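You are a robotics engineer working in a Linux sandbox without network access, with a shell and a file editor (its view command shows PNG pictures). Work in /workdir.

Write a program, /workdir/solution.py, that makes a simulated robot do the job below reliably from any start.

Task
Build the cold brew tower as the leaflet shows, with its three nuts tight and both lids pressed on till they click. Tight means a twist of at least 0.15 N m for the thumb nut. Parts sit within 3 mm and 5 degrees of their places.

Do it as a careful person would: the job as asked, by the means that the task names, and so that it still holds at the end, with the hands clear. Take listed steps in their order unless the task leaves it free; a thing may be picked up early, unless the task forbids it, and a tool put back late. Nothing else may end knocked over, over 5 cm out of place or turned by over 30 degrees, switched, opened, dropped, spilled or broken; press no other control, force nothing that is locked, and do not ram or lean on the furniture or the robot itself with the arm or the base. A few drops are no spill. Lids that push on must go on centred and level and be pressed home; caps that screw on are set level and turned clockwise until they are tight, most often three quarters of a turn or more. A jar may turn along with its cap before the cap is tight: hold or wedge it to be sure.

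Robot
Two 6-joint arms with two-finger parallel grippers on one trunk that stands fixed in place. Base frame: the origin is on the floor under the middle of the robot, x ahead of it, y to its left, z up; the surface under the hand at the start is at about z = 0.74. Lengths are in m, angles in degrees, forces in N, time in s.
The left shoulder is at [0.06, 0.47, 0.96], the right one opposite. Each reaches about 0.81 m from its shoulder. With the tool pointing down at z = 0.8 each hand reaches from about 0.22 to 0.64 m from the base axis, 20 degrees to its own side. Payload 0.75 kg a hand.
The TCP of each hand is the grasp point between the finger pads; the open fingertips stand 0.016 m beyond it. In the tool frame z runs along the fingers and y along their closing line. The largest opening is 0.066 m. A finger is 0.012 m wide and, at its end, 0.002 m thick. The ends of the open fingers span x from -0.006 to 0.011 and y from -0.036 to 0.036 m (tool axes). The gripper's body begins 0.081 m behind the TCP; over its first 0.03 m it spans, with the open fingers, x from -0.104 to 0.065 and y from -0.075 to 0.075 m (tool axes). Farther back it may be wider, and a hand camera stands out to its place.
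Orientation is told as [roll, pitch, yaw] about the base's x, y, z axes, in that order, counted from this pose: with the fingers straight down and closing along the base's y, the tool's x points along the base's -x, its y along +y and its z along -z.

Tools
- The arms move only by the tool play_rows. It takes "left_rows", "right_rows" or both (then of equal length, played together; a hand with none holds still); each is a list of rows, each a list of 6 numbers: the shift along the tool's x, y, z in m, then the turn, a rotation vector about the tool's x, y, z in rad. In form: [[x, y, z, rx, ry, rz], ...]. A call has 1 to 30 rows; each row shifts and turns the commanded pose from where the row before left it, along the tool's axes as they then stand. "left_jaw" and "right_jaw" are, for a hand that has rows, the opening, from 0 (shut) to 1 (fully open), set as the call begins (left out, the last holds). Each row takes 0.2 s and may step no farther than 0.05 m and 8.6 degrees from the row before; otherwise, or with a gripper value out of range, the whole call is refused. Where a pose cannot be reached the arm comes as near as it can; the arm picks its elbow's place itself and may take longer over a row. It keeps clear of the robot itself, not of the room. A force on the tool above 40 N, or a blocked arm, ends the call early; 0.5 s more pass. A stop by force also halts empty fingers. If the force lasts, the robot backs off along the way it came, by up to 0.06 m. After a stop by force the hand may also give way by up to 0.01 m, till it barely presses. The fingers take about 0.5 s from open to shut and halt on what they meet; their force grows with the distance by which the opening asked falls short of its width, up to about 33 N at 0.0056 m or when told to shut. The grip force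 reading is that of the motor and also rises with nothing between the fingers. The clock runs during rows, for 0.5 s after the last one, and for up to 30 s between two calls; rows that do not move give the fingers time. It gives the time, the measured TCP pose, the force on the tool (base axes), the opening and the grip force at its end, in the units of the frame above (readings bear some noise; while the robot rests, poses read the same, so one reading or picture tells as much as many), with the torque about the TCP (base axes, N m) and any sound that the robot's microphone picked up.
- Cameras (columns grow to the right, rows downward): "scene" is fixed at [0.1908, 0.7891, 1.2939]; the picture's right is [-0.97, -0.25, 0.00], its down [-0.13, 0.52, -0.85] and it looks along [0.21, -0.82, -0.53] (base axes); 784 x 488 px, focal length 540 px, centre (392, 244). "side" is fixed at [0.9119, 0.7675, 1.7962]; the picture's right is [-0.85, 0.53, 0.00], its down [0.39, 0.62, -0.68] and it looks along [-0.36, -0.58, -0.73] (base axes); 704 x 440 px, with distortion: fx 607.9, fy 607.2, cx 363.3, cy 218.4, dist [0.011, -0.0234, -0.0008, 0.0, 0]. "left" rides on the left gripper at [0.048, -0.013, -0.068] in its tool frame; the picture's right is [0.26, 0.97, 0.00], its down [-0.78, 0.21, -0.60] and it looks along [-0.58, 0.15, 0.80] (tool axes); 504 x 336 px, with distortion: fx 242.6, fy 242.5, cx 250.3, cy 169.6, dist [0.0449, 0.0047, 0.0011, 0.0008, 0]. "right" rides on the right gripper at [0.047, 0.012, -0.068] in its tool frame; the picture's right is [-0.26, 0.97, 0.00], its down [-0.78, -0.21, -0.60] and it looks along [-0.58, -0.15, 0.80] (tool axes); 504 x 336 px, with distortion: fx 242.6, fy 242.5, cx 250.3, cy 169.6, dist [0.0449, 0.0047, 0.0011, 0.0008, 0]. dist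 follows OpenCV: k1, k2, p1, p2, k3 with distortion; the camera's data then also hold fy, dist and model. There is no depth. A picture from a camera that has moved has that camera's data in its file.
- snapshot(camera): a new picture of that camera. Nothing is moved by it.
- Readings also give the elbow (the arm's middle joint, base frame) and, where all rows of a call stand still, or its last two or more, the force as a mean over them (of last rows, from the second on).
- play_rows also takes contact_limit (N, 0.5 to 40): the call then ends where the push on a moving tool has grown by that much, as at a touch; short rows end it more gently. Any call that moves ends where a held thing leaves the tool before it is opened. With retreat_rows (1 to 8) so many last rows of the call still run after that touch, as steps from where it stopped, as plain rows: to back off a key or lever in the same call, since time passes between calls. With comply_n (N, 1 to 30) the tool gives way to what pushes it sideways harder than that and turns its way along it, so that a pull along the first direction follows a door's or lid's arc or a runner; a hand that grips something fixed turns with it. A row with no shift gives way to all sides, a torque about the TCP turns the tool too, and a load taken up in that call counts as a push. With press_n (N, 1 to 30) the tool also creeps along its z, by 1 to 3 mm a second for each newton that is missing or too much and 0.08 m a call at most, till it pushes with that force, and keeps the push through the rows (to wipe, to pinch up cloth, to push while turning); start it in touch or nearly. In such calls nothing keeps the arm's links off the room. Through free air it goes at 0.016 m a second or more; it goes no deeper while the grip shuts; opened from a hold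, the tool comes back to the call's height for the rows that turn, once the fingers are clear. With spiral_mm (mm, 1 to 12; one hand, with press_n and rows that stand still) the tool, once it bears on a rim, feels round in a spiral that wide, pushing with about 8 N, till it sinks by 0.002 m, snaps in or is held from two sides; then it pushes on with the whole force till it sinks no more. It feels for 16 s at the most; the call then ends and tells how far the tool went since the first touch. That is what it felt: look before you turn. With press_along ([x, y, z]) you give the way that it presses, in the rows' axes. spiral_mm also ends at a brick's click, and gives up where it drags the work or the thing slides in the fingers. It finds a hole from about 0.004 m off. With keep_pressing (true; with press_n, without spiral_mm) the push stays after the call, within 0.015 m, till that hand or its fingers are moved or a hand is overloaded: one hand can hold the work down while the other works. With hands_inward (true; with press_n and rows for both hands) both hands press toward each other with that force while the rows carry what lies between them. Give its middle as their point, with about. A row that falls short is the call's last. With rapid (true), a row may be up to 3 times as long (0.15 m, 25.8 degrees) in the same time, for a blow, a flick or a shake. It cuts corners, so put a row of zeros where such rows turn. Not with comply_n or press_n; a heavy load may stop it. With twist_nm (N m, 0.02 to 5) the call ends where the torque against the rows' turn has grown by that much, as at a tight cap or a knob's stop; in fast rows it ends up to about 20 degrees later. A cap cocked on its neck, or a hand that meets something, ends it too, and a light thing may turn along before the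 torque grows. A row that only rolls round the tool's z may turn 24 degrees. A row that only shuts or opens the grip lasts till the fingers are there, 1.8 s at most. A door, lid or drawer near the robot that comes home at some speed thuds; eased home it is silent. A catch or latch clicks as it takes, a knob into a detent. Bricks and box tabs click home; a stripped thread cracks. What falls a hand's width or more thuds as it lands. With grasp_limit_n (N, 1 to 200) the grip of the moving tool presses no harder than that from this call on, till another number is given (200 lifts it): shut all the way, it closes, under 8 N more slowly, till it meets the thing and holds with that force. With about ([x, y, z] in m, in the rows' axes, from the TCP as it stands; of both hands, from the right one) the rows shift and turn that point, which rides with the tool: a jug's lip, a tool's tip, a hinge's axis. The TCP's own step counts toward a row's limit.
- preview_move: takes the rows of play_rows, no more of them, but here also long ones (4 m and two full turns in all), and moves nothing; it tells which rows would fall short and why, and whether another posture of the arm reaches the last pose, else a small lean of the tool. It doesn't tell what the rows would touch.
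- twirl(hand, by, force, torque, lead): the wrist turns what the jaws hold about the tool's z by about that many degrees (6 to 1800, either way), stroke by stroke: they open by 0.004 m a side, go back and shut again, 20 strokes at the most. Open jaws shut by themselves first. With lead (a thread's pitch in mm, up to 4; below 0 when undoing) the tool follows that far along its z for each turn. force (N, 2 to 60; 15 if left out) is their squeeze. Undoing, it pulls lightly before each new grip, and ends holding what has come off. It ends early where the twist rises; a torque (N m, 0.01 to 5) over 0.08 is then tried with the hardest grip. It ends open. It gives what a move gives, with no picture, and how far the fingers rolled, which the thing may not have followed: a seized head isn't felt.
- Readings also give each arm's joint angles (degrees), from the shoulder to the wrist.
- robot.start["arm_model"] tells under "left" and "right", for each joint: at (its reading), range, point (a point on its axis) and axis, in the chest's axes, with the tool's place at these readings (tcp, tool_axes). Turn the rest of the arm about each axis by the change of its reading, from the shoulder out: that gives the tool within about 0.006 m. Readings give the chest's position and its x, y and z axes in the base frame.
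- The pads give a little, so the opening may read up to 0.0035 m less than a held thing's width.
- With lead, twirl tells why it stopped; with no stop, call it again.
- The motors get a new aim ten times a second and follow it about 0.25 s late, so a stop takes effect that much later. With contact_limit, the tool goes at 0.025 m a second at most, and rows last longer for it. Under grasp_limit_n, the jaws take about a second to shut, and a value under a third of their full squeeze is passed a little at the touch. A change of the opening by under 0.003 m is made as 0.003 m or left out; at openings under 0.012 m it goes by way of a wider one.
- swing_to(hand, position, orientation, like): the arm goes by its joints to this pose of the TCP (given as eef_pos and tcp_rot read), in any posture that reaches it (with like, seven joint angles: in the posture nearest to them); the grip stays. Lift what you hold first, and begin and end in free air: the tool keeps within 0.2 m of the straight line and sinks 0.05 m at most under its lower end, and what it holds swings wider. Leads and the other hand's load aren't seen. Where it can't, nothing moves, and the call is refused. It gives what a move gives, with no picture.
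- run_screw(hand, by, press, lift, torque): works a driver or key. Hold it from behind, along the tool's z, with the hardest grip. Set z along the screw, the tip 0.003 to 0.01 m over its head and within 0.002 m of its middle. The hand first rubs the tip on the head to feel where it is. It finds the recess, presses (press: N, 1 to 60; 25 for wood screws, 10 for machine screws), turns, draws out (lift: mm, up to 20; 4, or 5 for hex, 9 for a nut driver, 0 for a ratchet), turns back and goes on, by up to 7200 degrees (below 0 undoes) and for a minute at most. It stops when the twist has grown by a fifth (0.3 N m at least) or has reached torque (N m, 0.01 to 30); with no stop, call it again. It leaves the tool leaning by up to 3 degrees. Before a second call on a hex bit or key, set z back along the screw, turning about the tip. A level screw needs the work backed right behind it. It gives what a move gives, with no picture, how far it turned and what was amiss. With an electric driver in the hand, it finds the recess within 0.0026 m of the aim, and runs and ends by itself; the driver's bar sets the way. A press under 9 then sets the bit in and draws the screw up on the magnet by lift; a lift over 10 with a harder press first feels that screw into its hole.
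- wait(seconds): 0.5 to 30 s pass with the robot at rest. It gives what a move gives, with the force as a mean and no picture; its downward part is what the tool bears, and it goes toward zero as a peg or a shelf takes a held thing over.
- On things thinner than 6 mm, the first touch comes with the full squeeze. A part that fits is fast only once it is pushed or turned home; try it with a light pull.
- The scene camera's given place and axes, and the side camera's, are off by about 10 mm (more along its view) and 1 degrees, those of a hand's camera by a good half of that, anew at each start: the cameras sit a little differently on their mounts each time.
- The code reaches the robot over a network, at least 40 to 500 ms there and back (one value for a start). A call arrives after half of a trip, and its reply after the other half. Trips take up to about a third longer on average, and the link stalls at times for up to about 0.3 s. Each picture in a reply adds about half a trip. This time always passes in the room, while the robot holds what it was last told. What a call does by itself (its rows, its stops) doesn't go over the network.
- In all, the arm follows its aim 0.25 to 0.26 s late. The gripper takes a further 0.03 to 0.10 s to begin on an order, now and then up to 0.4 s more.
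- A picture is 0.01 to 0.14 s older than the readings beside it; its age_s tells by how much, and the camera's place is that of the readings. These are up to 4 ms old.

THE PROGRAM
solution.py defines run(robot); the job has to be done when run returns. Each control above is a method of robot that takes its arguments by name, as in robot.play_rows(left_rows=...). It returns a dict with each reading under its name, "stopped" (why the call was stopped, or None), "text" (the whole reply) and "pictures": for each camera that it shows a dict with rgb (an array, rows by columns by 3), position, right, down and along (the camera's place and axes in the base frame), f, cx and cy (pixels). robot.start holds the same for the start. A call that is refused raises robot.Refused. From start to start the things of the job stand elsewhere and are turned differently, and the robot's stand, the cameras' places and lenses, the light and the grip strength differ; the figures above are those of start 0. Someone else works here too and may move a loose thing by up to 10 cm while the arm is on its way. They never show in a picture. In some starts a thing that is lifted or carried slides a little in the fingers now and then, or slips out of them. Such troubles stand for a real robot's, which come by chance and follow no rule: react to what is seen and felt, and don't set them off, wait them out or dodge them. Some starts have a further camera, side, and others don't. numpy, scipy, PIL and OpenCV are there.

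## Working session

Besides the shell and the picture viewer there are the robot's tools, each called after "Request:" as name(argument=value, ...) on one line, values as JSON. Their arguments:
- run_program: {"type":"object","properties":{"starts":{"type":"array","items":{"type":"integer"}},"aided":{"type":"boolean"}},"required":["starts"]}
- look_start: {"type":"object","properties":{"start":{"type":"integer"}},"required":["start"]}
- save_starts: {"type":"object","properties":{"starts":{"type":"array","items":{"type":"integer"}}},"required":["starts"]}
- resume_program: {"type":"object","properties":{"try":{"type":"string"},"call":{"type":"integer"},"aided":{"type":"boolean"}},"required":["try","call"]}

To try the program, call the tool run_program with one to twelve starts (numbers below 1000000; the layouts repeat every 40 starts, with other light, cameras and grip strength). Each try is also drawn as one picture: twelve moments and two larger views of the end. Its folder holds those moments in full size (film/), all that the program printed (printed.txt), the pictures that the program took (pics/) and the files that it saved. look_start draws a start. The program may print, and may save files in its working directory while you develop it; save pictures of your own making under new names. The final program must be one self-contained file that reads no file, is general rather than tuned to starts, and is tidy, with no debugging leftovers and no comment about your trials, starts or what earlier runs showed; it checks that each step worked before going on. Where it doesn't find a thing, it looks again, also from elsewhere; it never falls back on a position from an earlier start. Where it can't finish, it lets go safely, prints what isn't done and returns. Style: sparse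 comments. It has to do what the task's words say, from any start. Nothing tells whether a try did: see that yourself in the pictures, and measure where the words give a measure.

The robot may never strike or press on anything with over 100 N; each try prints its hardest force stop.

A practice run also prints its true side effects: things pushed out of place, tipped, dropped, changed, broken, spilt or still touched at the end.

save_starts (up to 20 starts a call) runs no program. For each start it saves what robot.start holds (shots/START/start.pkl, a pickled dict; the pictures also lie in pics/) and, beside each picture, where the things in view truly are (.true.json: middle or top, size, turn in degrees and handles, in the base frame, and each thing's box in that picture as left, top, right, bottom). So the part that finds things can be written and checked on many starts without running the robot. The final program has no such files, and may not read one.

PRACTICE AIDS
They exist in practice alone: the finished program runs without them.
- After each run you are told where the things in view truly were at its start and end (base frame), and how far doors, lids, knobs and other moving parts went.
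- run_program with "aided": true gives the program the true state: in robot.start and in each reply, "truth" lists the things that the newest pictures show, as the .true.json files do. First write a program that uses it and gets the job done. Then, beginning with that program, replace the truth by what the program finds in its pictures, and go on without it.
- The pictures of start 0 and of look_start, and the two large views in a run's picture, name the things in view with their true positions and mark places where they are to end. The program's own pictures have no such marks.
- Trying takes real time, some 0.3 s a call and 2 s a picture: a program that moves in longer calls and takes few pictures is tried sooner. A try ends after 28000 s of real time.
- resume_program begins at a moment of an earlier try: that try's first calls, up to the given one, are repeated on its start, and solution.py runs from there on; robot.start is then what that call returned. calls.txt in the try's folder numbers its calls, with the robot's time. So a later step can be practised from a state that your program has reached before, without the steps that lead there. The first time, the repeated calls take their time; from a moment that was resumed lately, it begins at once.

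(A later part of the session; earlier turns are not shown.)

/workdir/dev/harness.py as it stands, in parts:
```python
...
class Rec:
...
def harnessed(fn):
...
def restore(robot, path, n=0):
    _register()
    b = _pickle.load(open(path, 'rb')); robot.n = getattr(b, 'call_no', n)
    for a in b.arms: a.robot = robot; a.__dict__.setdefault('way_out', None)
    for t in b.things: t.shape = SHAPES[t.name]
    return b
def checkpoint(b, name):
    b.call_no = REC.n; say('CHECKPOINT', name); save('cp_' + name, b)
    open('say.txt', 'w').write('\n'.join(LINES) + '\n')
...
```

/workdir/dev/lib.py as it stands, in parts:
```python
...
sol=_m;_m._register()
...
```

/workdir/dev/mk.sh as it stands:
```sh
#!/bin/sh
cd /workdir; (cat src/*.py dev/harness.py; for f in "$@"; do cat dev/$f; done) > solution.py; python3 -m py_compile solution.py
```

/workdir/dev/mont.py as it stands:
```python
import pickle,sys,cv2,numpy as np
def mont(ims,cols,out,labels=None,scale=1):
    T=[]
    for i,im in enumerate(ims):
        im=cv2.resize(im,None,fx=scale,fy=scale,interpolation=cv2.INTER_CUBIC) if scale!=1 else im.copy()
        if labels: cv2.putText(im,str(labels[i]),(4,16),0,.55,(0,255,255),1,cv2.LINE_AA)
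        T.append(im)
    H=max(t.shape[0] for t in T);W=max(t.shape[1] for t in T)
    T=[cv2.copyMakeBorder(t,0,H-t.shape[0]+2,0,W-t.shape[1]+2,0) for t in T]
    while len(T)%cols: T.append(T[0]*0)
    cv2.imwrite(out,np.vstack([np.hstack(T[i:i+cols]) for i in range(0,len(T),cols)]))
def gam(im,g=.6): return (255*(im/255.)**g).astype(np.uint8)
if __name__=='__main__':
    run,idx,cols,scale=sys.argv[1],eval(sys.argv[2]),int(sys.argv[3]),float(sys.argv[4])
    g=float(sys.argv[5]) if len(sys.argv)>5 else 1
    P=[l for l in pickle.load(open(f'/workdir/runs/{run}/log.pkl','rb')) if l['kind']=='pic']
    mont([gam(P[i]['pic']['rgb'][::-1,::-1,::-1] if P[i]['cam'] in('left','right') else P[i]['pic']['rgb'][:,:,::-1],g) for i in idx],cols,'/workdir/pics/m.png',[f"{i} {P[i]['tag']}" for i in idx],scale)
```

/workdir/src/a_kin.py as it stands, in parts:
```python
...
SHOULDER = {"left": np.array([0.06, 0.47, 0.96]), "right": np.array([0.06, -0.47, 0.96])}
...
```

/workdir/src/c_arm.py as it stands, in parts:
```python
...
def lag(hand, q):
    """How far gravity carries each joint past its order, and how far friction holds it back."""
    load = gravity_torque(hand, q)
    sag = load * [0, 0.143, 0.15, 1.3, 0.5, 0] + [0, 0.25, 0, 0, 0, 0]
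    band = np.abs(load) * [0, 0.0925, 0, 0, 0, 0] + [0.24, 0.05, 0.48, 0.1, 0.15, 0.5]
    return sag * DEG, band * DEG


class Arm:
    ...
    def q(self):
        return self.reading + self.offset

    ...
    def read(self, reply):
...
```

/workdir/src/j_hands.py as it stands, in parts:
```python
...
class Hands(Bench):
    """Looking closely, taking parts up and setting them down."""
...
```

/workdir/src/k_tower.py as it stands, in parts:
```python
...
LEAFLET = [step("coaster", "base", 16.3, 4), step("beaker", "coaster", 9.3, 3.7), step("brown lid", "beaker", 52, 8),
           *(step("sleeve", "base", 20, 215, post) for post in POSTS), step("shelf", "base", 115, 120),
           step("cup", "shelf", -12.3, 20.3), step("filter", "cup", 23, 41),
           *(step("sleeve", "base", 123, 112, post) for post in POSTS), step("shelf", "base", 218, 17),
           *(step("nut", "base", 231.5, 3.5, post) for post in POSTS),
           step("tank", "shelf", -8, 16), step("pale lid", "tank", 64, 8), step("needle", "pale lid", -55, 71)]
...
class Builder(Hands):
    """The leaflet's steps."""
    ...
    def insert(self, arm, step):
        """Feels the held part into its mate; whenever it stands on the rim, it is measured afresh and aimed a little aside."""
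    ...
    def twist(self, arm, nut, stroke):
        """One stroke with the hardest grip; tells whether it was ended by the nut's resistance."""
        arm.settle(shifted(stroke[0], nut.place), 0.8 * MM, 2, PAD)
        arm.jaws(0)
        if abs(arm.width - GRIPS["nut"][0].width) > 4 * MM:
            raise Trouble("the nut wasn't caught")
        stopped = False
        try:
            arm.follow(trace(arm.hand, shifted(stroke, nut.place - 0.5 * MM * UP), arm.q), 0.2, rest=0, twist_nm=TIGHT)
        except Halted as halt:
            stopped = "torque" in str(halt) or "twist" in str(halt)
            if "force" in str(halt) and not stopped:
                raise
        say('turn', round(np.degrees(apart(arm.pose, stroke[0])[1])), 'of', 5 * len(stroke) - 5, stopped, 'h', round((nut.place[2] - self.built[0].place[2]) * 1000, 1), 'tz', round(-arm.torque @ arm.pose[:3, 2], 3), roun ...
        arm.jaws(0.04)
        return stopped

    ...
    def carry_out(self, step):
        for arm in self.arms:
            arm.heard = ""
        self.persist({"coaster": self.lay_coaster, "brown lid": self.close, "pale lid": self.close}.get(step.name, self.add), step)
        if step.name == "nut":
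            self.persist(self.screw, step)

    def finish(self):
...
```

```bash
cd /workdir; cat src/f_fit.py src/g_find.py src/h_bench.py
```

```text
# ---------------------------------------------------------------- fitting shapes to pictures

def behind_rings(eye, points, rings, slack):
    """Which points the rings, grown by slack, hide from an eye; all in the rings' frame."""
    ray = (points - eye)[:, None]
    start = eye[:2] - rings[:, :2]
    inner, outer, low, high = (rings[:, 2:] + np.array([-1, 1, -1, 1]) * slack).T
    rise = np.where(np.abs(ray[..., 2]) < 1e-9, 1e-9, ray[..., 2])
    first, last = np.clip(np.sort([(low - eye[2]) / rise, (high - eye[2]) / rise], 0), 0, 1)
    flat = ray[..., :2]
    nearest = np.clip(-(flat * start).sum(-1) / ((flat * flat).sum(-1) + 1e-12), first, last)
    at_first, at_last, at_nearest = (norm(start + t[..., None] * flat) for t in (first, last, nearest))
    return ((last > first) & (at_nearest < outer) & ((np.maximum(at_first, at_last) > inner) | (rings[:, 2] == 0))).any(1)


def behind_hands(view, points):
    hidden = np.zeros(len(points), bool)
    for hand, tool in view.tools.items():
        back = inverse(tool)
        eye, ends = carry(back, view.eye), carry(back, points)
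        for planes in hand_planes(hand, round(view.widths[hand] / MM))[:2 if hand == view.arm.hand else None]:
            outside = planes[:, :3] @ eye + planes[:, 3] - 1.2 * MM
            closing = (ends - eye) @ planes[:, :3].T
            t = -outside / np.where(np.abs(closing) < 1e-12, 1e-12, closing)
            hidden |= np.where(closing < 0, t, 0).max(1) < np.minimum(np.where(closing >= 0, t, 1).min(1), 1)
    return hidden


def in_sight(view, points, things, own=None):
    pixels = view.project(points)
    seen = ((pixels > 4) & (pixels < np.array(view.rgb.shape[1::-1]) - 5)).all(1) & ~behind_hands(view, points)
    for thing in things:
        if not thing.shape.glass and seen.any():
            back = inverse(thing.seen_in(view))
            seen[seen] = ~behind_rings(carry(back, view.eye), carry(back, points[seen]), thing.shape.opaque,
                                       -0.25 * MM if thing is own else 0.3 * MM)
    return seen


def outline(thing, view, things):
    """Points of a thing's edges that a view shows, and the edges' directions, in the thing's frame."""
    pose, points, along = thing.seen_in(view), [np.zeros((0, 3))], [np.zeros((0, 3))]
    eye = carry(inverse(pose), view.eye)
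    for x, y, radius, z in thing.shape.rims:
        step = 4 * norm(eye - [x, y, z]) / view.focal[0]
        angles = np.linspace(0, 2 * np.pi, int(np.clip(2 * np.pi * radius / step, 12, 120)), endpoint=False)
        out = np.column_stack([np.cos(angles), np.sin(angles), 0 * angles])
        points.append([x, y, z] + radius * out)
        along.append(np.cross(UP, out))
    for x, y, radius, low, high in thing.shape.walls:
        away = eye[:2] - [x, y]
        if norm(away) > 1.2 * radius:
            step = 4 * norm(eye - [x, y, (low + high) / 2]) ** 2 / norm(away) / view.focal[0]
            levels = spaced(low + 1.5 * MM, high - 1.5 * MM, step)[:, None] * UP
            for side in (-1, 1):
                points.append([x, y, 0] + radius * heading(bearing(away) + side * np.arccos(radius / norm(away))) + levels)
                along.append(0 * levels + UP)
    points, along = np.vstack(points), np.vstack(along)
    seen = in_sight(view, carry(pose, points), {thing, *things}, thing)
    return points[seen], along[seen]


def edge_profiles(thing, views, things, reach):
    """For each edge point: the contrast across the edge, every half pixel, and its pixels' shift per twist of the thing."""
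    profiles, slopes = [np.zeros((0, 4 * reach + 1))], [np.zeros((0, 6))]
    for view in views:
        points, along = outline(thing, view, things)
        if not len(points):
            continue
        pose = thing.seen_in(view)
        nudges = [along] + [0 * points + axis for axis in np.eye(3)]
        pixels = view.project(carry(pose, points))
        tangent, *shifts = (view.project(carry(pose, points + 1e-5 * nudge)) - pixels for nudge in nudges)
        tangent = unit(tangent)
        normal = tangent[:, ::-1] * [1, -1]
        slope = np.column_stack([(shift * normal).sum(1) for shift in shifts]) / 1e-5
        slopes.append(np.hstack([slope, np.cross(points, slope)]))
        line = pixels[:, None] + normal[:, None] * np.arange(-reach - 6, reach + 6.1, 0.5)[:, None]
        colours = sum(view.sample(view.tones, line + k * tangent[:, None], cv2.INTER_CUBIC) for k in (-1.3, 0, 1.3)) / 3
        change = (ndimage.gaussian_filter1d(colours, 1.1, axis=1, order=1) ** 2).sum(2)
        contrast = 2 * np.sqrt(ndimage.gaussian_filter1d(change, 2.2 if thing.shape.glass else 0.6, axis=1))
        contrast = contrast / (contrast + 12)
        profiles.append((contrast - 0.7 * ndimage.gaussian_filter1d(contrast, 7, axis=1))[:, 12:-12])
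    return np.vstack(profiles), np.vstack(slopes)


def read_off(profiles, shifts):
    index = np.clip(np.rint(2 * shifts).astype(int) + profiles.shape[1] // 2, 0, profiles.shape[1] - 1)
    return profiles[np.arange(len(profiles)), index]


def best_twist(profiles, slopes, spread, off):
    """Searches the twists that spread allows, ever more narrowly, for the one that puts most edges on contrast."""
    rng = np.random.default_rng(0)
    slopes = slopes @ spread
    guesses = np.vstack([np.zeros(6), rng.normal(size=(1500, 6))])
    stride = np.linalg.cholesky(np.linalg.inv(slopes.T @ slopes / len(slopes) + np.eye(6)))
    for blur in (1.6, 1.0, 0.6, 0.4):
        soft = ndimage.gaussian_filter1d(profiles, 2 * blur, axis=1)
        soft[:, [0, -1]] = soft.mean()
        scores = read_off(soft, guesses @ slopes.T).mean(1) - 0.0015 * norm(guesses + off) ** 2
        best = guesses[np.argsort(-scores)[:30]]
        guesses = np.vstack([best, (best + rng.normal(size=(25, 30, 6)) @ stride.T * blur * 0.6).reshape(-1, 6)])
    return spread @ best[0]


def nearest_peaks(profiles):
    """Offset in pixels and height of the contrast's peak that best explains each edge point."""
    offsets = (np.arange(profiles.shape[1]) - profiles.shape[1] // 2) / 2
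    before, here, after = profiles[:, :-2], profiles[:, 1:-1], profiles[:, 2:]
    heights = np.where((here > before) & (here >= after), np.maximum(here, 0), 0)
    pick = np.arange(len(here)), (heights * np.exp(-0.5 * (offsets[1:-1] / 1.3) ** 2)).argmax(1)
    bend = np.minimum(before[pick] + after[pick] - 2 * here[pick], -1e-6)
    return offsets[1:-1][pick[1]] + np.clip((before[pick] - after[pick]) / (4 * bend), -0.3, 0.3), heights[pick]


def fit(thing, views, things, spread):
    """Moves a thing, about as far as spread allows, onto its edges; gives the share of them found, and how many.

    spread holds standard deviations of its twist, or is a matrix whose columns are such twists."""
    spread = np.diag(spread) if np.ndim(spread) == 1 else spread
    start, back = thing.seat, np.linalg.pinv(spread)

    def moved():
        change = inverse(start) @ thing.seat
        return back @ np.r_[change[:3, 3], to_rotvec(change[:3, :3])]

    for scale in (1.0, 0.35):
        slopes = edge_profiles(thing, views, things, 1)[1]
        if len(slopes) < 10:
            return 0.0, 0
        reach = int(np.clip(3 * scale * np.percentile(norm(slopes @ spread), 90), 3, 45))
        profiles, slopes = edge_profiles(thing, views, things, reach)
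        thing.seat = twisted(thing.seat, best_twist(profiles, slopes, scale * spread, scale * moved()))
    for slack in (0.9, 0.6, 0.5):
        profiles, slopes = edge_profiles(thing, views, things, 3)
        if len(slopes) < 10:
            return 0.0, 0
        offsets, heights = nearest_peaks(profiles)
        slopes, off, step = slopes @ spread, moved(), np.zeros(6)
        for _ in range(5):
            weights = np.minimum(heights / 0.2, 1) ** 2 / (1 + ((offsets - slopes @ step) / slack) ** 2) ** 2
            step = np.linalg.solve(slopes.T * weights @ slopes + np.eye(6), slopes.T @ (weights * offsets) - off)
        thing.seat = twisted(thing.seat, spread @ step)
    found = (heights > 0.09) & (np.abs(offsets - slopes @ step) < 0.9)
    return found.mean(), found.sum()


# ---------------------------------------------------------------- finding parts

# Rims to look for, as radius and height above the table; a painted circle on the part; and its hue. Lengths in mm.
MARKS = {"base": ([(75, 20)], (42, 20), (0.14, -0.48)),
         "shelf": ([(67.9, 23), (16.9, 23)], (35, 8), (0.14, -0.48)),
         "sleeve": ([(8.8, 100), (4.7, 100)], (7, 95), (0.24, -0.36)),
         "nut": ([(12.4, 17), (10.3, 20)], (5, 18), (0.22, -0.95)),
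         "coaster": ([(29.2, 17), (26.4, 17)], (15, 10), (0.23, -0.3)),
         "brown lid": ([(25.8, 20), (7.8, 20)], (17, 16), (0.35, -0.4)),
         "pale lid": ([(29.8, 20), (3.2, 20)], (17, 16), (0.07, -0.33)),
         "needle": ([(8, 92), (11, 29)], (4, 89), (0.78, 0)),
         "filter": ([(18.5, 7), (6.3, 63)], (12, 4), (-0.03, 0.05)),
         "beaker": ([(24.2, 63), (25.1, 43), (25.1, 33), (25.1, 23)], (25, 30), (-0.1, -0.04)),
         "cup": ([(22.4, 67), (22.9, 57), (22.5, 23)], (23, 53), (0.13, -0.2)),
         "tank": ([(28, 76), (29, 57), (29, 52), (28, 20)], (29, 56), (-0.22, 0.12))}
ON_TABLE = np.array([3 * MM, 3 * MM, 2.5 * MM, 0, 0, 0])
CELL = 1.5 * MM


def circle(radius, count):
    return np.array([radius * heading(k * 2 * np.pi / count) for k in range(count)])


def white_of(views):
    pixels = np.vstack([view.rgb[::4, ::4].reshape(-1, 3) for view in views]).astype(float)
    return np.median(pixels[pixels.sum(1) >= np.percentile(pixels.sum(1), 88)], 0)


def colours_at(points, views, things, own=None):
    """Per view and point: brightness and hue (red and blue against green), all as logarithms; nan where hidden."""
    logs = np.array([np.log((view.sample(view.rgb, view.project(points)) + 1.0) / view.arm.white) for view in views])
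    logs[~np.array([in_sight(view, points, things, own) for view in views])] = np.nan
    return np.dstack([logs[..., 1], logs[..., ::2] - logs[..., 1:2]])


def unexplained(view, things):
    """The part of a picture that shows neither a hand nor a known thing."""
    pixels = np.dstack(np.meshgrid(*(np.arange(2, size, 4) for size in view.rgb.shape[1::-1])))
    rays = np.pad(view.straightened(pixels), ((0, 0), (0, 1)), constant_values=1)
    mask = np.uint8(~behind_hands(view, carry(view.pose, 0.3 * rays))).reshape(pixels.shape[:2])
    for thing in things:
        for x, y, _, radius, low, high in thing.shape.rings:
            corners = view.project(carry(thing.seen_in(view), np.vstack([circle(radius, 12) + [x, y, z] for z in (low, high)])))
            if np.ptp(corners, axis=0).max() < 400:
                cv2.fillConvexPoly(mask, cv2.convexHull(np.int32(corners / 4)), 0)
    return cv2.resize(cv2.erode(mask, np.ones((3, 3)), borderValue=0), view.rgb.shape[1::-1]).astype(np.float32)


def level_edges(masks, grid):
    """The edges that the views agree on in a level plane, as complex numbers with twice their direction."""
    total, weights = 0, 3
    for view, mask in masks.items():
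        pixels, rays = view.project(grid), view.eye - grid
        weight = view.sample(mask, pixels) * (np.maximum(rays[..., 2], 0) / norm(rays) ** 2) ** 2
        image = view.sample(view.tones, pixels)
        edge = ((cv2.Sobel(image, -1, 1, 0, scale=1 / 8) + 1j * cv2.Sobel(image, -1, 0, 1, scale=1 / 8)) ** 2).sum(2)
        contrast = np.sqrt(np.abs(edge)) + 1e-6
        total, weights = total + weight * edge / (contrast * (contrast + 8)), weights + weight
    return total / weights


def roundness(edges, radius, width):
    steps = np.arange(-int(radius / CELL) - 4, int(radius / CELL) + 5)
    offset = np.add.outer(1j * steps, steps) * CELL
    weight = np.exp(-0.5 * ((np.abs(offset) - radius) / width) ** 2)
    kernel = weight * np.exp(2j * np.angle(offset)) / weight.sum()
    return cv2.filter2D(edges.real, -1, kernel.real) + cv2.filter2D(edges.imag, -1, kernel.imag)


def nearest_views(thing, views, count=6):
    outside = carry(thing.pose, thing.shape.skin[::3])
    worth = [in_sight(view, outside, []).mean() / norm(view.eye - thing.place) for view in views]
    return [views[i] for i in np.argsort(worth)[::-1][:count] if worth[i] > 0]


def turn_onto_posts(thing, views):
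    """Turns the base or a shelf so that its rods or small holes lie where its face is most unlike itself."""
    face = (thing.shape.rings[thing.shape.rings[:, 3] > 0.05, 5].max() + 0.3 * MM) * UP
    colours = colours_at(carry(thing.seat, circle(0.055, 180) + face), views, [])
    unlike = np.minimum(norm(colours - np.nanmedian(colours.reshape(-1, 3), 0)), 0.6).reshape(-1, 60)
    profile = ndimage.gaussian_filter1d(np.nansum(unlike, 0) / (np.isfinite(unlike).sum(0) + 1), 1, mode="wrap")
    thing.seat = thing.seat @ frame(turn(2, 2 * DEG * profile.argmax()))


def likeness(thing, views, things, spread=ON_TABLE):
    """Fits a thing to the views; tells how well its edges and hue agree with them: about 1 if they do."""
    views = nearest_views(thing, views)
    if not views:
        return 0.0
    share, count = fit(thing, views, things, spread)
    _, (radius, z), hue = MARKS[thing.name]
    colours = colours_at(carry(thing.pose, circle(radius * MM, 16) + z * MM * UP), views, [thing, *things], thing)
    if np.isnan(colours).all() or count < 25:
        return 0.0
    seen = np.nanmedian(colours.reshape(-1, 3), 0)[1:]
    hue = np.multiply(hue, np.clip(seen @ hue / np.dot(hue, hue), 1, 4 if thing.name in ("cup", "tank") else 1))
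    off = norm(seen - hue) / (0.15 + 0.2 * norm(hue))
    return share / (0.42 if thing.shape.glass else 0.72) / (1 + off**2 / 2)


def overlap(one, two):
    return norm(one.place[:2] - two.place[:2]) < one.shape.radius + two.shape.radius - 6 * MM


def find(names, views, known, low, high):
    """Those of the named parts that the views show between two corners on the table, besides the known ones."""
    grid = np.dstack(np.meshgrid(*(np.arange(a, b, CELL) for a, b in zip(low, high)), [TABLE]))
    found = []
    for glass in (False, True):
        wanted = [name for name in names if SHAPES[name].glass == glass]
        masks = {view: unexplained(view, known + found) for view in views if wanted}
        edges_at = functools.cache(lambda z: level_edges(masks, grid + z * MM * UP))
        guesses = []
        for name in dict.fromkeys(wanted):
            score = sum(roundness(edges_at(z), radius * MM, (1.6 if glass else 1.05) * MM) for radius, z in MARKS[name][0])
            peaks = np.argwhere(score == ndimage.maximum_filter(score, 15))
            for row, column in peaks[np.argsort(-score[tuple(peaks.T)])][:wanted.count(name) + (6 if glass else 4)]:
                thing = Thing(name, frame(None, grid[row, column] + {"base": 0, "shelf": 15}.get(name, 3) * MM * UP))
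                if name in ("base", "shelf") and nearest_views(thing, views):
                    turn_onto_posts(thing, nearest_views(thing, views))
                spread = ON_TABLE + [0, 0, 0, 0, 0, 3 * DEG * (name in ("base", "shelf"))]
                guesses.append((likeness(thing, views, known + found, spread), thing))
        for score, thing in sorted(guesses, key=lambda guess: -guess[0]):
            if score > 0.55 and thing.name in wanted and not any(overlap(thing, other) for other in known + found):
                wanted.remove(thing.name)
                found.append(thing)
    return found


# ---------------------------------------------------------------- the bench

PARKED = {"left": np.radians([12, -22, 105, 0, 85, 0]), "right": np.radians([-12, -22, 105, 0, 85, 0])}
LEAFLET_AHEAD = np.array([0.79, -0.08, 0.87]), unit(np.array([0.87, 0, -0.5]))
KIT = collections.Counter(list(SHAPES) + 5 * ["sleeve"] + ["shelf", "nut", "nut"])
UNSEEN = [(0.48, -0.02, 0, 0.27, 0, 0.985), (0.7, 0, 0, 0.75, 0, 0.85)]


class Bench:
    """The arms, what is known of the things before them, and ways of looking."""

    def __init__(self, robot):
        self.arms = self.left, self.right = [Arm(robot, hand) for hand in SHOULDER]
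        self.left.partner, self.right.partner = self.right, self.left
        self.leaflet, self.unseen = LEAFLET_AHEAD, UNSEEN
        self.things, self.built = [], []
        self.rng = np.random.default_rng(0)

    def space(self, arm, without=(), **options):
        rings = [ring for thing in self.things if not thing.holder and thing not in without for ring in thing.rings()]
        return Space(arm, self.unseen + rings, self.leaflet, **options)

    def travel(self, arm, q, speed=0.18):
        for corner in self.space(arm).route(arm.q, q)[1:]:
            arm.go(corner, speed)

    def park(self, arm):
        if np.abs(arm.q - PARKED[arm.hand]).max() > 3 * DEG:
            self.travel(arm, PARKED[arm.hand])

    def wake(self):
        for arm in self.arms:
            arm.swing(arm.q - [0, max(0.02, (1.06 - arm.pose[2, 3]) / 0.45), 0, 0, 0, 0])
        for arm in self.arms:
            self.park(arm)

    def calibrate(self):
        views = []
        for attempt in range(3):
            for arm in self.arms:
                for q in telling_poses(arm, self.space(arm), self.leaflet[0], 7 if attempt else 12, self.rng):
                    self.travel(arm, q)
                    views.append(arm.look())
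                self.park(arm)
            try:
                self.leaflet = calibrate(self.arms, views, self.leaflet)
                break
            except Trouble:
                if attempt == 2:
                    raise
        for arm in self.arms:
            own = [view for view in views if view.arm is arm]
            arm.white, arm.fingers = white_of(own), finger_offset(own)

    def survey(self, spots, count, earlier=()):
        """Pictures, from as many sides as may be, of places on the table."""
        known = [thing for thing in self.things if not thing.astray and thing.shape.height > 0.08]

        def gain(view):
            rays = view.eye - spots
            return np.minimum(in_sight(view, spots, known) * np.maximum(rays[:, 2], 0) ** 0.5 / norm(rays) ** 2.5 / 12, 1)

        pool = []
        for arm in self.arms:
            space = self.space(arm, other=False)
            for spot, (swing, slant, distance) in zip(self.rng.choice(spots, 30 * count), self.rng.uniform(
                    [-45, 5, 0.2], [45, 55, 0.45], (30 * count, 3))):
                azimuth = bearing(spot - SHOULDER[arm.hand]) + swing * DEG
                q = joints(arm.hand, sighting(arm, spot, azimuth, slant * DEG, distance, low=5 * DEG))
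                if q is not None and leeway(q) > 4 * DEG and q[4] > 12 * DEG and space.clearance(q, False) > 0.03:
                    pool.append((arm, q, gain(arm.glimpse(q))))
        covered, chosen, views = sum(map(gain, earlier), np.zeros(len(spots))), [], list(earlier)
        while pool and len(chosen) < count:
            arm, q, more = pool.pop(int(np.argmin([np.exp(-covered - more).sum() for _, _, more in pool])))
            covered += more
            chosen.append((arm, q))
            pool = [entry for entry in pool if entry[0] is not arm or np.abs(entry[1] - q).max() > 12 * DEG]
        for arm in self.arms:
            tour = [q for owner, q in chosen if owner is arm]
            if tour:
                self.park(arm.partner)
            while tour:
                self.travel(arm, tour.pop(int(np.argmin([np.abs(q - arm.q).max() for q in tour]))))
                views.append(arm.look())
        return views

    def take_stock(self, centre, reach, count, earlier=()):
        """Looks over the table round a point, for parts that have left their places and for those that are missing."""
        spots = np.array(list(itertools.product(np.arange(0.25, 0.8, 0.04), np.arange(-0.74, 0.66, 0.04), (0.76, 0.82))))
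        beside = np.abs(spots[:, 1] - self.leaflet[0][1]) > 0.2
        spots = spots[(((spots - self.leaflet[0]) @ self.leaflet[1] < 0) | beside) & (norm(spots[:, :2] - centre[:2]) < reach)]
        views = self.survey(spots, count, earlier)
        doubtful = [thing for thing in self.things if thing.astray]
        sure = [thing for thing in self.things if not thing.astray]
        doubtful += [thing for thing in sure if thing not in self.built and norm(thing.place[:2] - centre[:2]) < reach
                     and likeness(Thing(thing.name, thing.seat), views, set(sure) - {thing}) < 0.5]
        sure = [thing for thing in sure if thing not in doubtful]
        wanted = list((KIT - collections.Counter(thing.name for thing in sure)).elements())
        found = find(wanted, views, sure, spots.min(0)[:2] - 0.04, spots.max(0)[:2] + 0.04)
        say('stock', reach, 'doubt', [t.name for t in doubtful], 'wanted', wanted if sure else '', 'found', [(t.name, (t.place * 1000).round().tolist()) for t in found] if sure else len(found))  #D
        keep('stock', views[len(earlier):], found or self.things[:1], self); dump_stock(self, views, spots)  #D
        for new in found:
            old = min((thing for thing in doubtful if thing.name == new.name),
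                      key=lambda thing: norm(thing.place - new.place), default=None)
            if old:
                doubtful.remove(old)
                old.seat, old.astray = new.seat, False
            else:
                self.things.append(new)
        return views

    def search(self, thing):
        """Finds a part that isn't where it was: first near that place, then all over the table."""
        thing.astray, views = True, []
        for reach, count in ((0.16, 7), (0.25, 8), (2.0, 16)):
            views = self.take_stock(thing.place, reach, count, views)
            if not thing.astray:
                return
        raise Trouble(f"the {thing.name} is nowhere to be seen")

    def missing(self):
        return KIT - collections.Counter(thing.name for thing in self.things)

    def prepare(self):
        """Finds the arms' errors, the parts and the bare mat."""
        views = []
        for count in (18, 10, 10, 10):
            if self.missing():
                views = self.take_stock(self.leaflet[0], 2.0, count, views)
                self.built = [thing for thing in self.things if thing.name == "base"]
                self.unseen = UNSEEN[len(self.built):]
        if not self.built:
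            raise Trouble("the base is nowhere to be seen")
        self.unseen = []
        self.map_mat(views)

    def map_mat(self, views):
        """For points on the table: how far the bare mat reaches round them."""
        base = self.built[0]
        grid = np.dstack(np.meshgrid(np.arange(0.18, 0.7, 0.005), np.arange(-0.4, 0.35, 0.005), [base.place[2]]))
        points = grid.reshape(-1, 3)
        colours = np.ma.median(np.ma.masked_invalid(colours_at(points, views, self.things)), 0)
        distance = norm(points - base.place)
        mat = np.ma.median(colours[(distance > 0.08) & (distance < 0.1)], 0)
        unlike = (norm(np.ma.filled((colours - mat) * [0.25, 1, 1], 0)) > 0.15) & (distance > 0.08)
        unlike = ndimage.binary_opening(unlike.reshape(grid.shape[:2]), np.ones((3, 3)))
        self.mat = points, ndimage.distance_transform_edt(np.pad(~unlike, 1))[1:-1, 1:-1].ravel() * 0.005

    def room_at(self, points, without):
        """How far points on the table are from all that stands about."""
        rings = [ring for thing in self.things if thing not in without and not thing.holder for ring in thing.rings()]
        return gap_to_rings(points, np.array(rings) * [1, 1, 0, 1, 0, 1] - [0, 0, 1, 0, 0, 0])

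    def free_spots(self, radius, without):
        points, bare = self.mat
        points = points[bare > radius]
        return points[self.room_at(points, without) > radius]
```

```bash
cd /workdir; cat dev/fake0.py dev/fake1.py dev/fake2.py dev/lib.py dev/ed.py dev/tr.py dev/kv.py; ls runs/021_start4; tail -30 runs/021_start4/say.txt
```

```text
from lib import *
import os
os.chdir('/tmp')
class Fake:
    Refused=Exception
    def __init__(s,n):
        s.start=pickle.load(open(f'/workdir/shots/{n}/start.pkl','rb'));s.t=0
        s.q={h:np.radians(np.delete(s.start[h+'_joint angles'],2))*SENSE[h] for h in SHOULDER};s.w={h:.066 for h in SHOULDER}
    def reply(s):
        o={'stopped':None,'time':s.t}
        for h,q in s.q.items():
            q=q+lag(h,q)[0];T=forward(h,q)
            o.update({h+'_joint angles':np.insert(np.degrees(q)*SENSE[h],2,0),h+'_eef_pos':T[:3,3],h+'_tcp_rot':Rotation.from_matrix(T[:3,:3]@DOWN.T).as_euler('xyz',degrees=True),h+'_grip_width':s.w[h],h+'_wrist_force':[0,0,0]})
        return o
    def swing_to(s,hand,position,orientation,like):
        s.q[hand]=joints(hand,from_reading(position,orientation),np.radians(np.delete(like,2))*SENSE[hand]);s.t+=2;return s.reply()
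    def play_rows(s,**kw):
        for h in SHOULDER:
            rows=kw.get(h+'_rows')
            if rows is None: continue
            assert 1<=len(rows)<=30
            T=forward(h,s.q[h])
            for r in np.array(rows):
                assert norm(r[:3])<=.05 and norm(r[3:])<=8.6*DEG
                T=twisted(T,r);s.q[h]=joints(h,T,s.q[h]);assert s.q[h] is not None
            s.t+=.2*len(rows)+.6
        return s.reply()
    def snapshot(s,camera): return {'pictures':s.start['pictures']}
if __name__=='__main__':
    sol.calibrate=lambda a,v,l:l;sol.save=lambda *a:0
    exec(open('/workdir/dev/'+sys.argv[1]).read(),sol.__dict__);sol.SETTLE=False
    sol.run(Fake(int(sys.argv[2])))
from fake0 import *
class Fake1(Fake):
    turns=0
    def play_rows(s,**kw):
        for h in SHOULDER:
            if h+'_jaw' in kw:
                s.w[h]=kw[h+'_jaw']*.066 or s.next
                s.turns=s.turns+1 if kw.get('grasp_limit_n')==10 else s.turns
        return super().play_rows(**kw)
    def reply(s):
        o=super().reply();o['heard']='snap'
        for h in SHOULDER: o[h+'_wrist_torque']=[0,0,.07+(.5 if s.turns%5==4 else 0)]
        return o
def fake(s):
    f=Fake1(s);f.next=.006;R=sol.REC=sol.Rec(f);b=sol.restore(R,f'/workdir/dev/b{s}.pkl')
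    for t in b.things: t.astray,t.home=False,t.place
    for a in b.arms: f.q[a.hand]=a.reading-lag(a.hand,a.reading)[0]
    f.snapshot=lambda camera:{'pictures':{camera:dict(f.start['pictures'][camera],position=[9,9,9])}}
    sol.fit=lambda *a,**k:(.8,200);sol.likeness=lambda *a,**k:1.;sol.keep=lambda *a:0;sol.save=lambda *a:0
    l0=sol.lag;sol.lag=lambda h,q:(l0(h,q)[0],0*l0(h,q)[1])
    t0=sol.Hands.take;h0=sol.Builder.hold_post
    def take(self,arm,thing,grip,*a): f.next=grip.width;return t0(self,arm,thing,grip,*a)
    def hold(self,arm,grip,*a): f.next=grip.width;h0(self,arm,grip,*a);f.next=.024 if grip.width>.01 else .006;f.turns=0
    sol.Hands.take=take;sol.Builder.hold_post=hold
    def say(*a):
        if a[0] in SHOW: print(f'[{R.n} {f.t:.0f} {time.process_time():.0f}]',*a,flush=True)
    sol.say=say
    return b
SHOW=('plan','slide','stand','press','TROUBLE','screw','relay','start thread','set down')
if __name__=='__main__':
    b=fake(int(sys.argv[1]))
    for st in LEAFLET: b.carry_out(st)
    b.finish()
from fake1 import *
b=fake(int(sys.argv[1]));n=int(sys.argv[2]);b.stand()
for st in LEAFLET[:n]:
    t=[t for t in b.things if t.name==st.name and t not in b.built][0];t.seat=b.target(st);b.built.append(t)
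for st in LEAFLET[n:]: b.carry_out(st)
b.finish()
import glob,sys,types,pickle,json,time
_m=sys.modules.setdefault('sol',types.ModuleType('sol'))
for _f in sorted(glob.glob('/workdir/src/*.py'))+['/workdir/dev/harness.py']: exec(compile(open(_f).read(),_f,'exec'),_m.__dict__)
globals().update({k:v for k,v in _m.__dict__.items() if not k.startswith('__')})
sol=_m;_m._register()
sys.path.insert(0,'/workdir/dev')
from mont import mont,gam
def rundir(n): return glob.glob(f'/workdir/runs/{int(n):03d}_*')[0]
def ld(n,name): return pickle.load(open(f'{rundir(n)}/{name}.pkl','rb'))
def upright(v,g=.7): return gam(np.ascontiguousarray(v.rgb[::-1,::-1,::-1]),g)
def ld(n,name,s=None): return pickle.load(open(glob.glob(f'/workdir/runs/{int(n):03d}_start{"*" if s is None else s}')[0]+f'/{name}.pkl','rb'))
def overlay(v,things,around=None,size=320,zoom=None,others=None,g=1):
    c=around if around is not None else things[0];T=c.seen_in(v);px=v.project(carry(T,c.shape.skin));px=np.clip(px,0,[503,335]);lo,hi=px.min(0),px.max(0)
    S=max(hi-lo)*1.15+10 if zoom is None else zoom;k=size/S;o=(lo+hi)/2-S/2
    im=cv2.warpAffine(np.clip(v.tones,0,255).astype(np.uint8)[...,::-1],np.array([[k,0,-o[0]*k],[0,k,-o[1]*k]]),(size,size),flags=cv2.INTER_CUBIC)
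    for t,col in zip(things,itertools.cycle([(0,255,0),(255,0,255),(0,255,255)])):
        P,_=outline(t,v,others or things)
        for p in (v.project(carry(t.seen_in(v),P))-o)*k: cv2.circle(im,(int(p[0]*8),int(p[1]*8)),6,col,-1,cv2.LINE_AA,3)
    return np.ascontiguousarray(im[::-1,::-1])
def sub(p,*pairs):
    if isinstance(pairs[0],str): pairs=list(zip(pairs[::2],pairs[1::2]))
    p='/workdir/src/'+p;s=open(p).read()
    for a,b in pairs:
        assert s.count(a)==1,(s.count(a),a)
        s=s.replace(a,b)
    open(p,'w').write(s)
def between(p,a,b,new):
    p='/workdir/src/'+p;s=open(p).read();i=s.index(a);j=s.index(b,i) if b else len(s)
    open(p,'w').write(s[:i]+new+s[j:])
# tr.py RUN:START a b [names]: calls with forces and truth of named things
from lib import *
from kv import rd
d=rd(*sys.argv[1].split(':')); C=pickle.load(open(d+'/calls.pkl','rb'))
a,b=int(sys.argv[2]),int(sys.argv[3]); names=sys.argv[4:]
last={}
for n,name,kw,o in C:
    if a<=n<=b:
        s=f"{n} {o.get('time',0):.0f} {name[:5]} "
        if name=='play_rows':
            h='left' if 'left_rows' in kw else 'right'
            s+=f"{h[0]} r{len(kw[h+'_rows'])} j{kw.get(h+'_jaw','')!s:.4} pos {np.array(o[h+'_eef_pos'])*1000} q {np.delete(o[h+'_joint angles'],2).round()} F {o[h+'_wrist_force']} w {o[h+'_grip_width']} {str(o['stopped'] or '')[:60]}"
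        if name=='snapshot': s+=kw['camera']
        for t in o.get('truth') or []:
            if any(x in t['name'] for x in names):
                p=np.array(t['centre'])*1000
                if all(norm(p-x)>0.4 for x in last.setdefault(t['name'],[])[-30:]): s+=f"\n      {t['name']} {p} yaw {t['yaw']} tilt {t['tilt']}"; last[t['name']].append(p)
        print(s)
# kv.py RUN [start] idx...   : shows KEEP entries with overlays
from lib import *
class KV(View):
    def __init__(s, b, hand, png, pose, tools, widths):
        arm = dict(zip(SHOULDER, b.arms))[hand]; p = arm.lens
        s.arm, s.rgb = arm, cv2.imdecode(png, 1)
        s.focal = np.array([p["f"], p.get("fy", p["f"])]); s.centre = np.array([p["cx"], p["cy"]]); s.bend = np.asarray(p.get("dist", np.zeros(5)), float)
        s.pose, s.eye, s.tools, s.widths = pose, pose[:3, 3], tools, widths
def rd(n, s=None): return glob.glob(f'/workdir/runs/{int(n):03d}_start{"*" if s is None else s}')[0]
def anyb(d):
    c = sorted(glob.glob(d + '/cp_*.pkl')) + glob.glob(d + '/last.pkl') + [f'/workdir/dev/b{d.split("start")[-1]}.pkl']
    return pickle.load(open(c[0], 'rb'))
def entry(b, e):
    line, tag, vs, ts, os_ = e[:5]; arms = dict(zip(SHOULDER, b.arms))
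    def mk(name, seat, holder, shape=None):
        t = Thing(name, seat, shape); t.holder = holder and arms[holder]; return t
    return [KV(b, *v) for v in vs], [mk(*t) for t in ts], [mk(*t) for t in os_]
if __name__ == '__main__':
    a = sys.argv[1].split(':'); d = rd(*a); b = anyb(d); K = pickle.load(open(d + '/keep.pkl', 'rb'))
    if len(sys.argv) == 2:
        print(' | '.join(f'{i} {e[1]} {e[3][0][0]} L{e[0]}' for i, e in enumerate(K))); sys.exit()
    opts = dict(x.split('=') for x in sys.argv[2:] if '=' in x); ims = []; labs = []
    for x in sys.argv[2:]:
        if '=' in x: continue
        i, *j = x.split('.'); V, T, O = entry(b, K[int(i)])
        for k, v in enumerate(V):
            if j and str(k) not in j[0]: continue
            ims.append(upright(v) if 'full' in opts else overlay(v, [] if 'bare' in opts else T, T[0], size=int(opts.get('size', 300)), zoom=float(opts['zoom']) if 'zoom' in opts else None, others=T + O))
            labs.append(f'{i}.{k} {K[int(i)][1]} {v.arm.hand[0]}')
    mont(ims, int(opts.get('cols', min(len(ims), 2 if 'full' in opts else 4))), '/workdir/pics/m.png', labs)
calls.pkl
calls.txt
cp_0.pkl
cp_1.pkl
cp_10.pkl
cp_11.pkl
cp_12.pkl
cp_13.pkl
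cp_14.pkl
cp_2.pkl
cp_3.pkl
cp_4.pkl
cp_5.pkl
cp_6.pkl
cp_7.pkl
cp_8.pkl
cp_9.pkl
film
film.png
keep.pkl
pics
printed.txt
say.txt
solution.py
stock117.pkl
[2124 3946] turn 2200 h 226.1 0.76 tz 0.07 10 23.9 [ 4.9 -8.5  2.6] 
[2132 3963] turn 2295 h 225.4 0.75 tz 0.13 10 24.4 [-5.4  6.8 -0.2] 
[2133 3967] turn 2385 h 225.4 0.75 tz 0.151 10 23.8 [  5.7 -13.1   2.7] 
[2134 3970] ODD play_rows {'stopped': 'stopped in row 14 (left hand): the held thing left the tool; the commanded pose is now the measured one', 'stopped in row 14 (left hand)': 'the held thing left the tool; the commanded pose is now the measured one'}
[2134 3970] TROUBLE Halted('stopped in row 14 (left hand): the held thing left the tool; the commanded pose is now the measured one')
[2151 4007] tower 0.72 1126 [ 5.43  0.54 -0.97] [-0.31  0.12 -1.5 ] 0.5
[2151 4007] tower 0.73 1141 [-0.03 -0.18 -0.03] [-0.09  0.02  0.02] 0.51
[2151 4007] tower 0.73 1147 [-0.02 -0.04  0.01] [-0.02  0.    0.02] 0.51
[2151 4007] screw left 0 140 140 hold 1.18
[2156 4016] tower 0.81 442 [-1.57 -1.4   0.91] [ 0.26 -0.17  0.26] 0.42
[2160 4022] post right 16.7
[2168 4041] ODD play_rows {'stopped': 'stopped in row 14 (left hand): the held thing left the tool; the commanded pose is now the measured one', 'stopped in row 14 (left hand)': 'the held thing left the tool; the commanded pose is now the measured one'}
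[2168 4041] TROUBLE Halted('stopped in row 14 (left hand): the held thing left the tool; the commanded pose is now the measured one')
[2184 4076] tower 0.7 1012 [ 2.81 -0.25 -1.24] [-0.17  0.03  0.04] 0.38
[2184 4076] tower 0.69 1006 [-0.02 -0.12  0.01] [-0.06  0.02 -0.02] 0.39
[2184 4076] tower 0.69 1007 [-0.01 -0.04  0.  ] [-0.02  0.01 -0.01] 0.4
[2184 4076] screw left 0 140 140 hold 1.18
[2189 4083] tower 0.84 448 [-1.65 -0.09  1.11] [ 0.24 -0.08 -0.25] 0.39
[2191 4087] post right 16.7
[2200 4107] turn 95 h 226.1 0.9 tz 0.15 10 24.5 [-2.2  3.7  0.4] 
[2201 4110] turn 185 h 226.1 0.9 tz 0.1 10 24.5 [ 2.7 -3.3 -4.8] 
[2202 4114] turn 275 h 226.1 0.9 tz 0.15 10 24.5 [ 5.1 -9.9  1.8] 
[2209 4130] turn 370 h 225.5 0.76 tz 0.119 10 13.9 [-9.5 12.7  3.6] 
[2210 4132] ODD play_rows {'stopped': 'stopped in row 6 (left hand): the held thing left the tool; the commanded pose is now the measured one', 'stopped in row 6 (left hand)': 'the held thing left the tool; the commanded pose is now the measured one'}
[2210 4132] TROUBLE Halted('stopped in row 6 (left hand): the held thing left the tool; the commanded pose is now the measured one')
[2211 4133] TROUBLE Trouble("out of the left arm's reach")
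[2212 4135] TROUBLE Trouble("out of the left arm's reach")
[2213 4136] TROUBLE Trouble("out of the left arm's reach")
[2213 4136] TROUBLE Trouble("out of the left arm's reach")
[2213 4136] real 9893 cpu 325
```

```bash
cd /workdir/dev; cat > fake1.py <<'EOF'
from fake0 import *
class Fake1(Fake):
    turns=0
    def play_rows(s,**kw):
        for h in SHOULDER:
            if h+'_jaw' in kw:
                s.w[h]=kw[h+'_jaw']*.066 or s.next
        o=super().play_rows(**kw)
        if 'twist_nm' in kw:
            s.turns+=1
            if s.turns>3: o['stopped']='stopped: twist'
        return o
    def reply(s):
        o=super().reply();o['heard']=s.snap
        for h in SHOULDER: o[h+'_wrist_torque']=[0,0,.07]
        return o
    snap=''
def fake(s):
    f=Fake1(s);f.next=.006;R=sol.REC=sol.Rec(f);b=sol.restore(R,f'/workdir/dev/b{s}.pkl')
    for t in b.things: t.astray=False
    for a in b.arms: f.q[a.hand]=a.reading-lag(a.hand,a.reading)[0]
    f.snapshot=lambda camera:{'pictures':{camera:dict(f.start['pictures'][camera],position=[9,9,9])}}
    sol.fit=lambda *a,**k:(.8,200);sol.likeness=lambda *a,**k:1.;sol.keep=lambda *a:0;sol.save=lambda *a:0
    l0=sol.lag;sol.lag=lambda h,q:(l0(h,q)[0],0*l0(h,q)[1])
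    t0=sol.Hands.take;h0=sol.Builder.hold_post;p0=sol.Builder.press;c0=sol.Builder.carry_out
    def take(self,arm,thing,grip,*a): f.next=grip.width;return t0(self,arm,thing,grip,*a)
    def hold(self,arm,grip,*a): f.next=grip.width;h0(self,arm,grip,*a);f.next=.024 if grip.width>.01 else .006;f.turns=0
    def press(self,*a): f.snap='snap';p0(self,*a);f.snap=''
    sol.Hands.take=take;sol.Builder.hold_post=hold;sol.Builder.press=press
    def say(*a):
        if a[0] in SHOW: print(f'[{R.n} {f.t:.0f} {time.process_time():.0f}]',*a,flush=True)
    sol.say=say
    return b
SHOW=('plan','slide','stand','press','TROUBLE','screw','relay','start thread','set down','turn')
if __name__=='__main__':
    b=fake(int(sys.argv[1]))
    for st in LEAFLET: b.carry_out(st)
    b.finish()
EOF
ls b*.pkl; export OMP_NUM_THREADS=1; (timeout 550 python3 fake1.py 7 > /tmp/f1.txt 2>&1 &); timeout 550 python3 fake2.py 7 13 > /tmp/f2.txt 2>&1; sleep 5; cat /tmp/f1.txt /tmp/f2.txt
```

```text
b1.pkl
b11.pkl
b14.pkl
b17.pkl
b20.pkl
b26.pkl
b3.pkl
b31.pkl
b5.pkl
b7.pkl
[5 11 2] stand [493.31 -23.63 740.92] -34.9 to [360.   -20.   740.92]
[5 11 2] slide [np.float64(1.21), np.float64(1.25)]
[36 77 5] stand [360.   -20.   740.92] 0.0 to [360.   -20.   740.92]
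[44 92 7] plan coaster right 0.57 (0.0, 55, array([ -14.,   41.,  112.,   56.,   68., -152.]))
[106 209 19] plan beaker right 1.17 (0.0235, 60, array([ 19.,  55.,  71., -90.,  32., 111.]))
[161 304 31] plan brown lid right 0.6 (0.0155, 9, array([ 29.,  27., 114.,  -8.,  47., 143.]))
[205 379 40] press right 0.93 13
[224 425 44] plan sleeve left 1.21 (0.0, 45, array([-42.,  51.,  63.,  51.,  52., -87.]))
[276 514 50] plan sleeve left 1.22 (0.0, 35, array([-36.,  50.,  61.,  37.,  60., -83.]))
[322 592 54] plan sleeve left 1.22 (0.0, 35, array([-33.,  49.,  63.,  38.,  64., -91.]))
[369 668 62] plan shelf left 1.27 (0.042, 50, array([-19.,  50.,  85., -53.,  70., 132.]))
[5 11 2] stand [493.31 -23.63 740.92] -34.9 to [360.   -20.   740.92]
[5 11 2] slide [np.float64(1.21), np.float64(1.25)]
[36 77 5] stand [360.   -20.   740.92] 0.0 to [360.   -20.   740.92]
[42 91 6] plan nut left 1.25 (0.0, 20, array([-28.,  40.,  92.,  -2.,  28.,   4.]))
[71 141 11] start thread 45
[82 160 13] screw right 16 130 hold 1.25
[97 185 13] turn 125 of 125 False h 231.5 tz 0.067 24.0 [0 0 0] 
[102 195 13] turn 125 of 125 False h 231.5 tz 0.067 24.0 [0 0 0] 
[107 205 13] turn 125 of 125 False h 231.5 tz 0.067 24.0 [0 0 0] 
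[112 215 13] turn 125 of 125 True h 231.5 tz 0.067 24.0 [0 0 0] 
[117 225 13] turn 125 of 125 True h 231.5 tz 0.067 24.0 [0 0 0] 
[137 261 18] plan nut left 1.27 (0.0, 0, array([-19.,  39.,  91.,   0.,  50., -85.]))
[169 309 25] start thread 120
[180 333 26] screw left 0 205 hold 1.25
[195 361 26] turn 160 of 200 False h 231.5 tz 0.07 24.0 [0 0 0] 
[200 374 26] turn 160 of 200 False h 231.5 tz 0.07 24.0 [0 0 0] 
[205 388 26] turn 160 of 200 False h 231.5 tz 0.07 24.0 [0 0 0] 
[210 402 26] turn 160 of 200 True h 231.5 tz 0.07 24.0 [0 0 0] 
[215 415 27] turn 160 of 200 True h 231.5 tz 0.07 24.0 [0 0 0] 
[237 454 31] plan nut left 1.25 (0.0, 20, array([ -9.,  51.,  69., -13.,  76., 146.]))
[268 503 38] start thread 50
[279 522 39] screw right 0 205 hold 1.25
[294 550 40] turn 160 of 200 False h 231.5 tz 0.07 24.0 [0 0 0] 
[299 563 40] turn 160 of 200 False h 231.5 tz 0.07 24.0 [0 0 0] 
[304 577 40] turn 160 of 200 False h 231.5 tz 0.07 24.0 [0 0 0] 
[309 590 40] turn 160 of 200 True h 231.5 tz 0.07 24.0 [0 0 0] 
[314 604 40] turn 160 of 200 True h 231.5 tz 0.07 24.0 [0 0 0] 
[335 643 45] plan tank right 1.35 (0.0, 20, array([ 3., 38., 84.,  2., 38., -4.]))
[378 713 52] plan pale lid right 0.52 (0.0, 25, array([ 33.,  24., 127., -29.,  48., 146.]))
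[413 769 56] press right 1.22 9
[426 794 59] plan needle right 1.08 (0.0, 70, array([ 10.,  27., 144.,   5., -61.,  -1.]))
```

```bash
cd /workdir; cat /tmp/f1.txt | tail -22; grep -n CHECKPOINT runs/021_start4/say.txt | tail -3; cat > dev/r1.py <<'EOF'
def steps_from(path, indices):
    def go(robot):
        b = restore(robot, path)
        for a in b.arms: a.read(robot.start)
        try:
            for i in indices:
                checkpoint(b, str(i)); say('=====', LEAFLET[i].name)
                b.carry_out(LEAFLET[i])
            checkpoint(b, 'end')
        except Exception as e: say('STOPPED', repr(e))
        b.finish()
    return harnessed(go)
EOF
cat > dev/r2.py <<'EOF'
run = steps_from('/workdir/runs/021_start4/cp_13.pkl', [16, 17, 18])
EOF
dev/mk.sh r1.py r2.py; python3 - <<'EOF'
import sys; sys.path.insert(0,'/workdir/dev')
from lib import *
for i,s in enumerate(LEAFLET): print(i,s.name,end='; ')
EOF
```

```text
[5 11 2] stand [493.31 -23.63 740.92] -34.9 to [360.   -20.   740.92]
[5 11 2] slide [np.float64(1.21), np.float64(1.25)]
[36 77 5] stand [360.   -20.   740.92] 0.0 to [360.   -20.   740.92]
[44 92 7] plan coaster right 0.57 (0.0, 55, array([ -14.,   41.,  112.,   56.,   68., -152.]))
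[106 209 19] plan beaker right 1.17 (0.0235, 60, array([ 19.,  55.,  71., -90.,  32., 111.]))
[161 304 31] plan brown lid right 0.6 (0.0155, 9, array([ 29.,  27., 114.,  -8.,  47., 143.]))
[205 379 40] press right 0.93 13
[224 425 44] plan sleeve left 1.21 (0.0, 45, array([-42.,  51.,  63.,  51.,  52., -87.]))
[276 514 50] plan sleeve left 1.22 (0.0, 35, array([-36.,  50.,  61.,  37.,  60., -83.]))
[322 592 54] plan sleeve left 1.22 (0.0, 35, array([-33.,  49.,  63.,  38.,  64., -91.]))
[369 668 62] plan shelf left 1.27 (0.042, 50, array([-19.,  50.,  85., -53.,  70., 132.]))
[414 751 71] plan cup right 1.23 (-0.0215, 60, array([ 34.,  48.,  84., -65.,  73., 129.]))
[461 827 77] plan filter right 1.24 (0.0, 30, array([ 32.,  50.,  64., -19.,  90., 144.]))
334:[962 1775] CHECKPOINT 12
352:[1003 1849] CHECKPOINT 13
589:[1862 3456] CHECKPOINT 14
0 coaster; 1 beaker; 2 brown lid; 3 sleeve; 4 sleeve; 5 sleeve; 6 shelf; 7 cup; 8 filter; 9 sleeve; 10 sleeve; 11 sleeve; 12 shelf; 13 nut; 14 nut; 15 nut; 16 tank; 17 pale lid; 18 needle; 
```

Request:
resume_program(try="021_start4", call=1003, aided=true)

```text
start 4: the program ran to its end; ended at 2101 s after 147 calls; force stops 0; side effects: none; picture: runs/022_start4/film.png
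truly, at the start (base frame, m): tower base middle [0.48, 0.044, 0.858], turned -99.0 degrees; bamboo sleeve middle [0.561, 0.463, 0.792], turned 92.0 degrees; bamboo sleeve middle [0.562, 0.413, 0.792], turned 92.0 degrees; bamboo sleeve middle [0.564, 0.363, 0.792], turned 92.0 degrees; bamboo sleeve middle [0.566, 0.313, 0.792], turned 92.0 degrees; bamboo sleeve middle [0.567, 0.263, 0.792], turned 92.0 degrees; bamboo sleeve middle [0.569, 0.213, 0.792], turned 92.0 degrees; round shelf middle [0.355, 0.41, 0.759], turned -88.0 degrees; round shelf middle [0.36, 0.253, 0.759], turned -88.0 degrees; cork coaster middle [0.344, -0.188, 0.751], turned -17.0 degrees; coffee beaker middle [0.67, -0.275, 0.77], turned 149.0 degrees; narrow brew cup middle [0.56, -0.125, 0.777], turned 15.0 degrees; filter disc middle [0.57, -0.373, 0.776], turned 67.0 degrees; wide water tank middle [0.45, -0.447, 0.776], turned -68.0 degrees; drip needle middle [0.45, -0.364, 0.789], turned 90.0 degrees; thumb nut middle [0.482, 0.416, 0.754], turned 92.0 degrees
truly, at the end (base frame, m): tower base middle [0.334, -0.016, 0.858], turned -93.0 degrees; bamboo sleeve middle [0.304, -0.062, 0.911], turned -66.0 degrees; bamboo sleeve middle [0.309, 0.032, 0.91], turned -58.0 degrees; bamboo sleeve middle [0.389, -0.019, 0.911], turned -96.0 degrees; bamboo sleeve middle [0.304, -0.063, 0.807], turned 6.0 degrees; bamboo sleeve middle [0.309, 0.033, 0.807], turned 1.0 degrees; bamboo sleeve middle [0.39, -0.019, 0.807], turned -50.0 degrees; round shelf middle [0.335, -0.016, 0.962], turned 27.0 degrees; round shelf middle [0.335, -0.016, 0.859], turned -93.0 degrees; cork coaster middle [0.335, -0.015, 0.762], turned 20.0 degrees; coffee beaker middle [0.336, -0.014, 0.795], turned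 -142.0 degrees; narrow brew cup middle [0.335, -0.015, 0.875], turned 37.0 degrees; filter disc middle [0.337, -0.015, 0.897], turned -115.0 degrees; wide water tank middle [0.336, -0.015, 0.986], turned -139.0 degrees; drip needle middle [0.336, -0.015, 1.002], turned 105.0 degrees; thumb nut middle [0.482, 0.416, 0.754], turned 92.0 degrees
[1150 2101 1934] real 284 cpu 27
```

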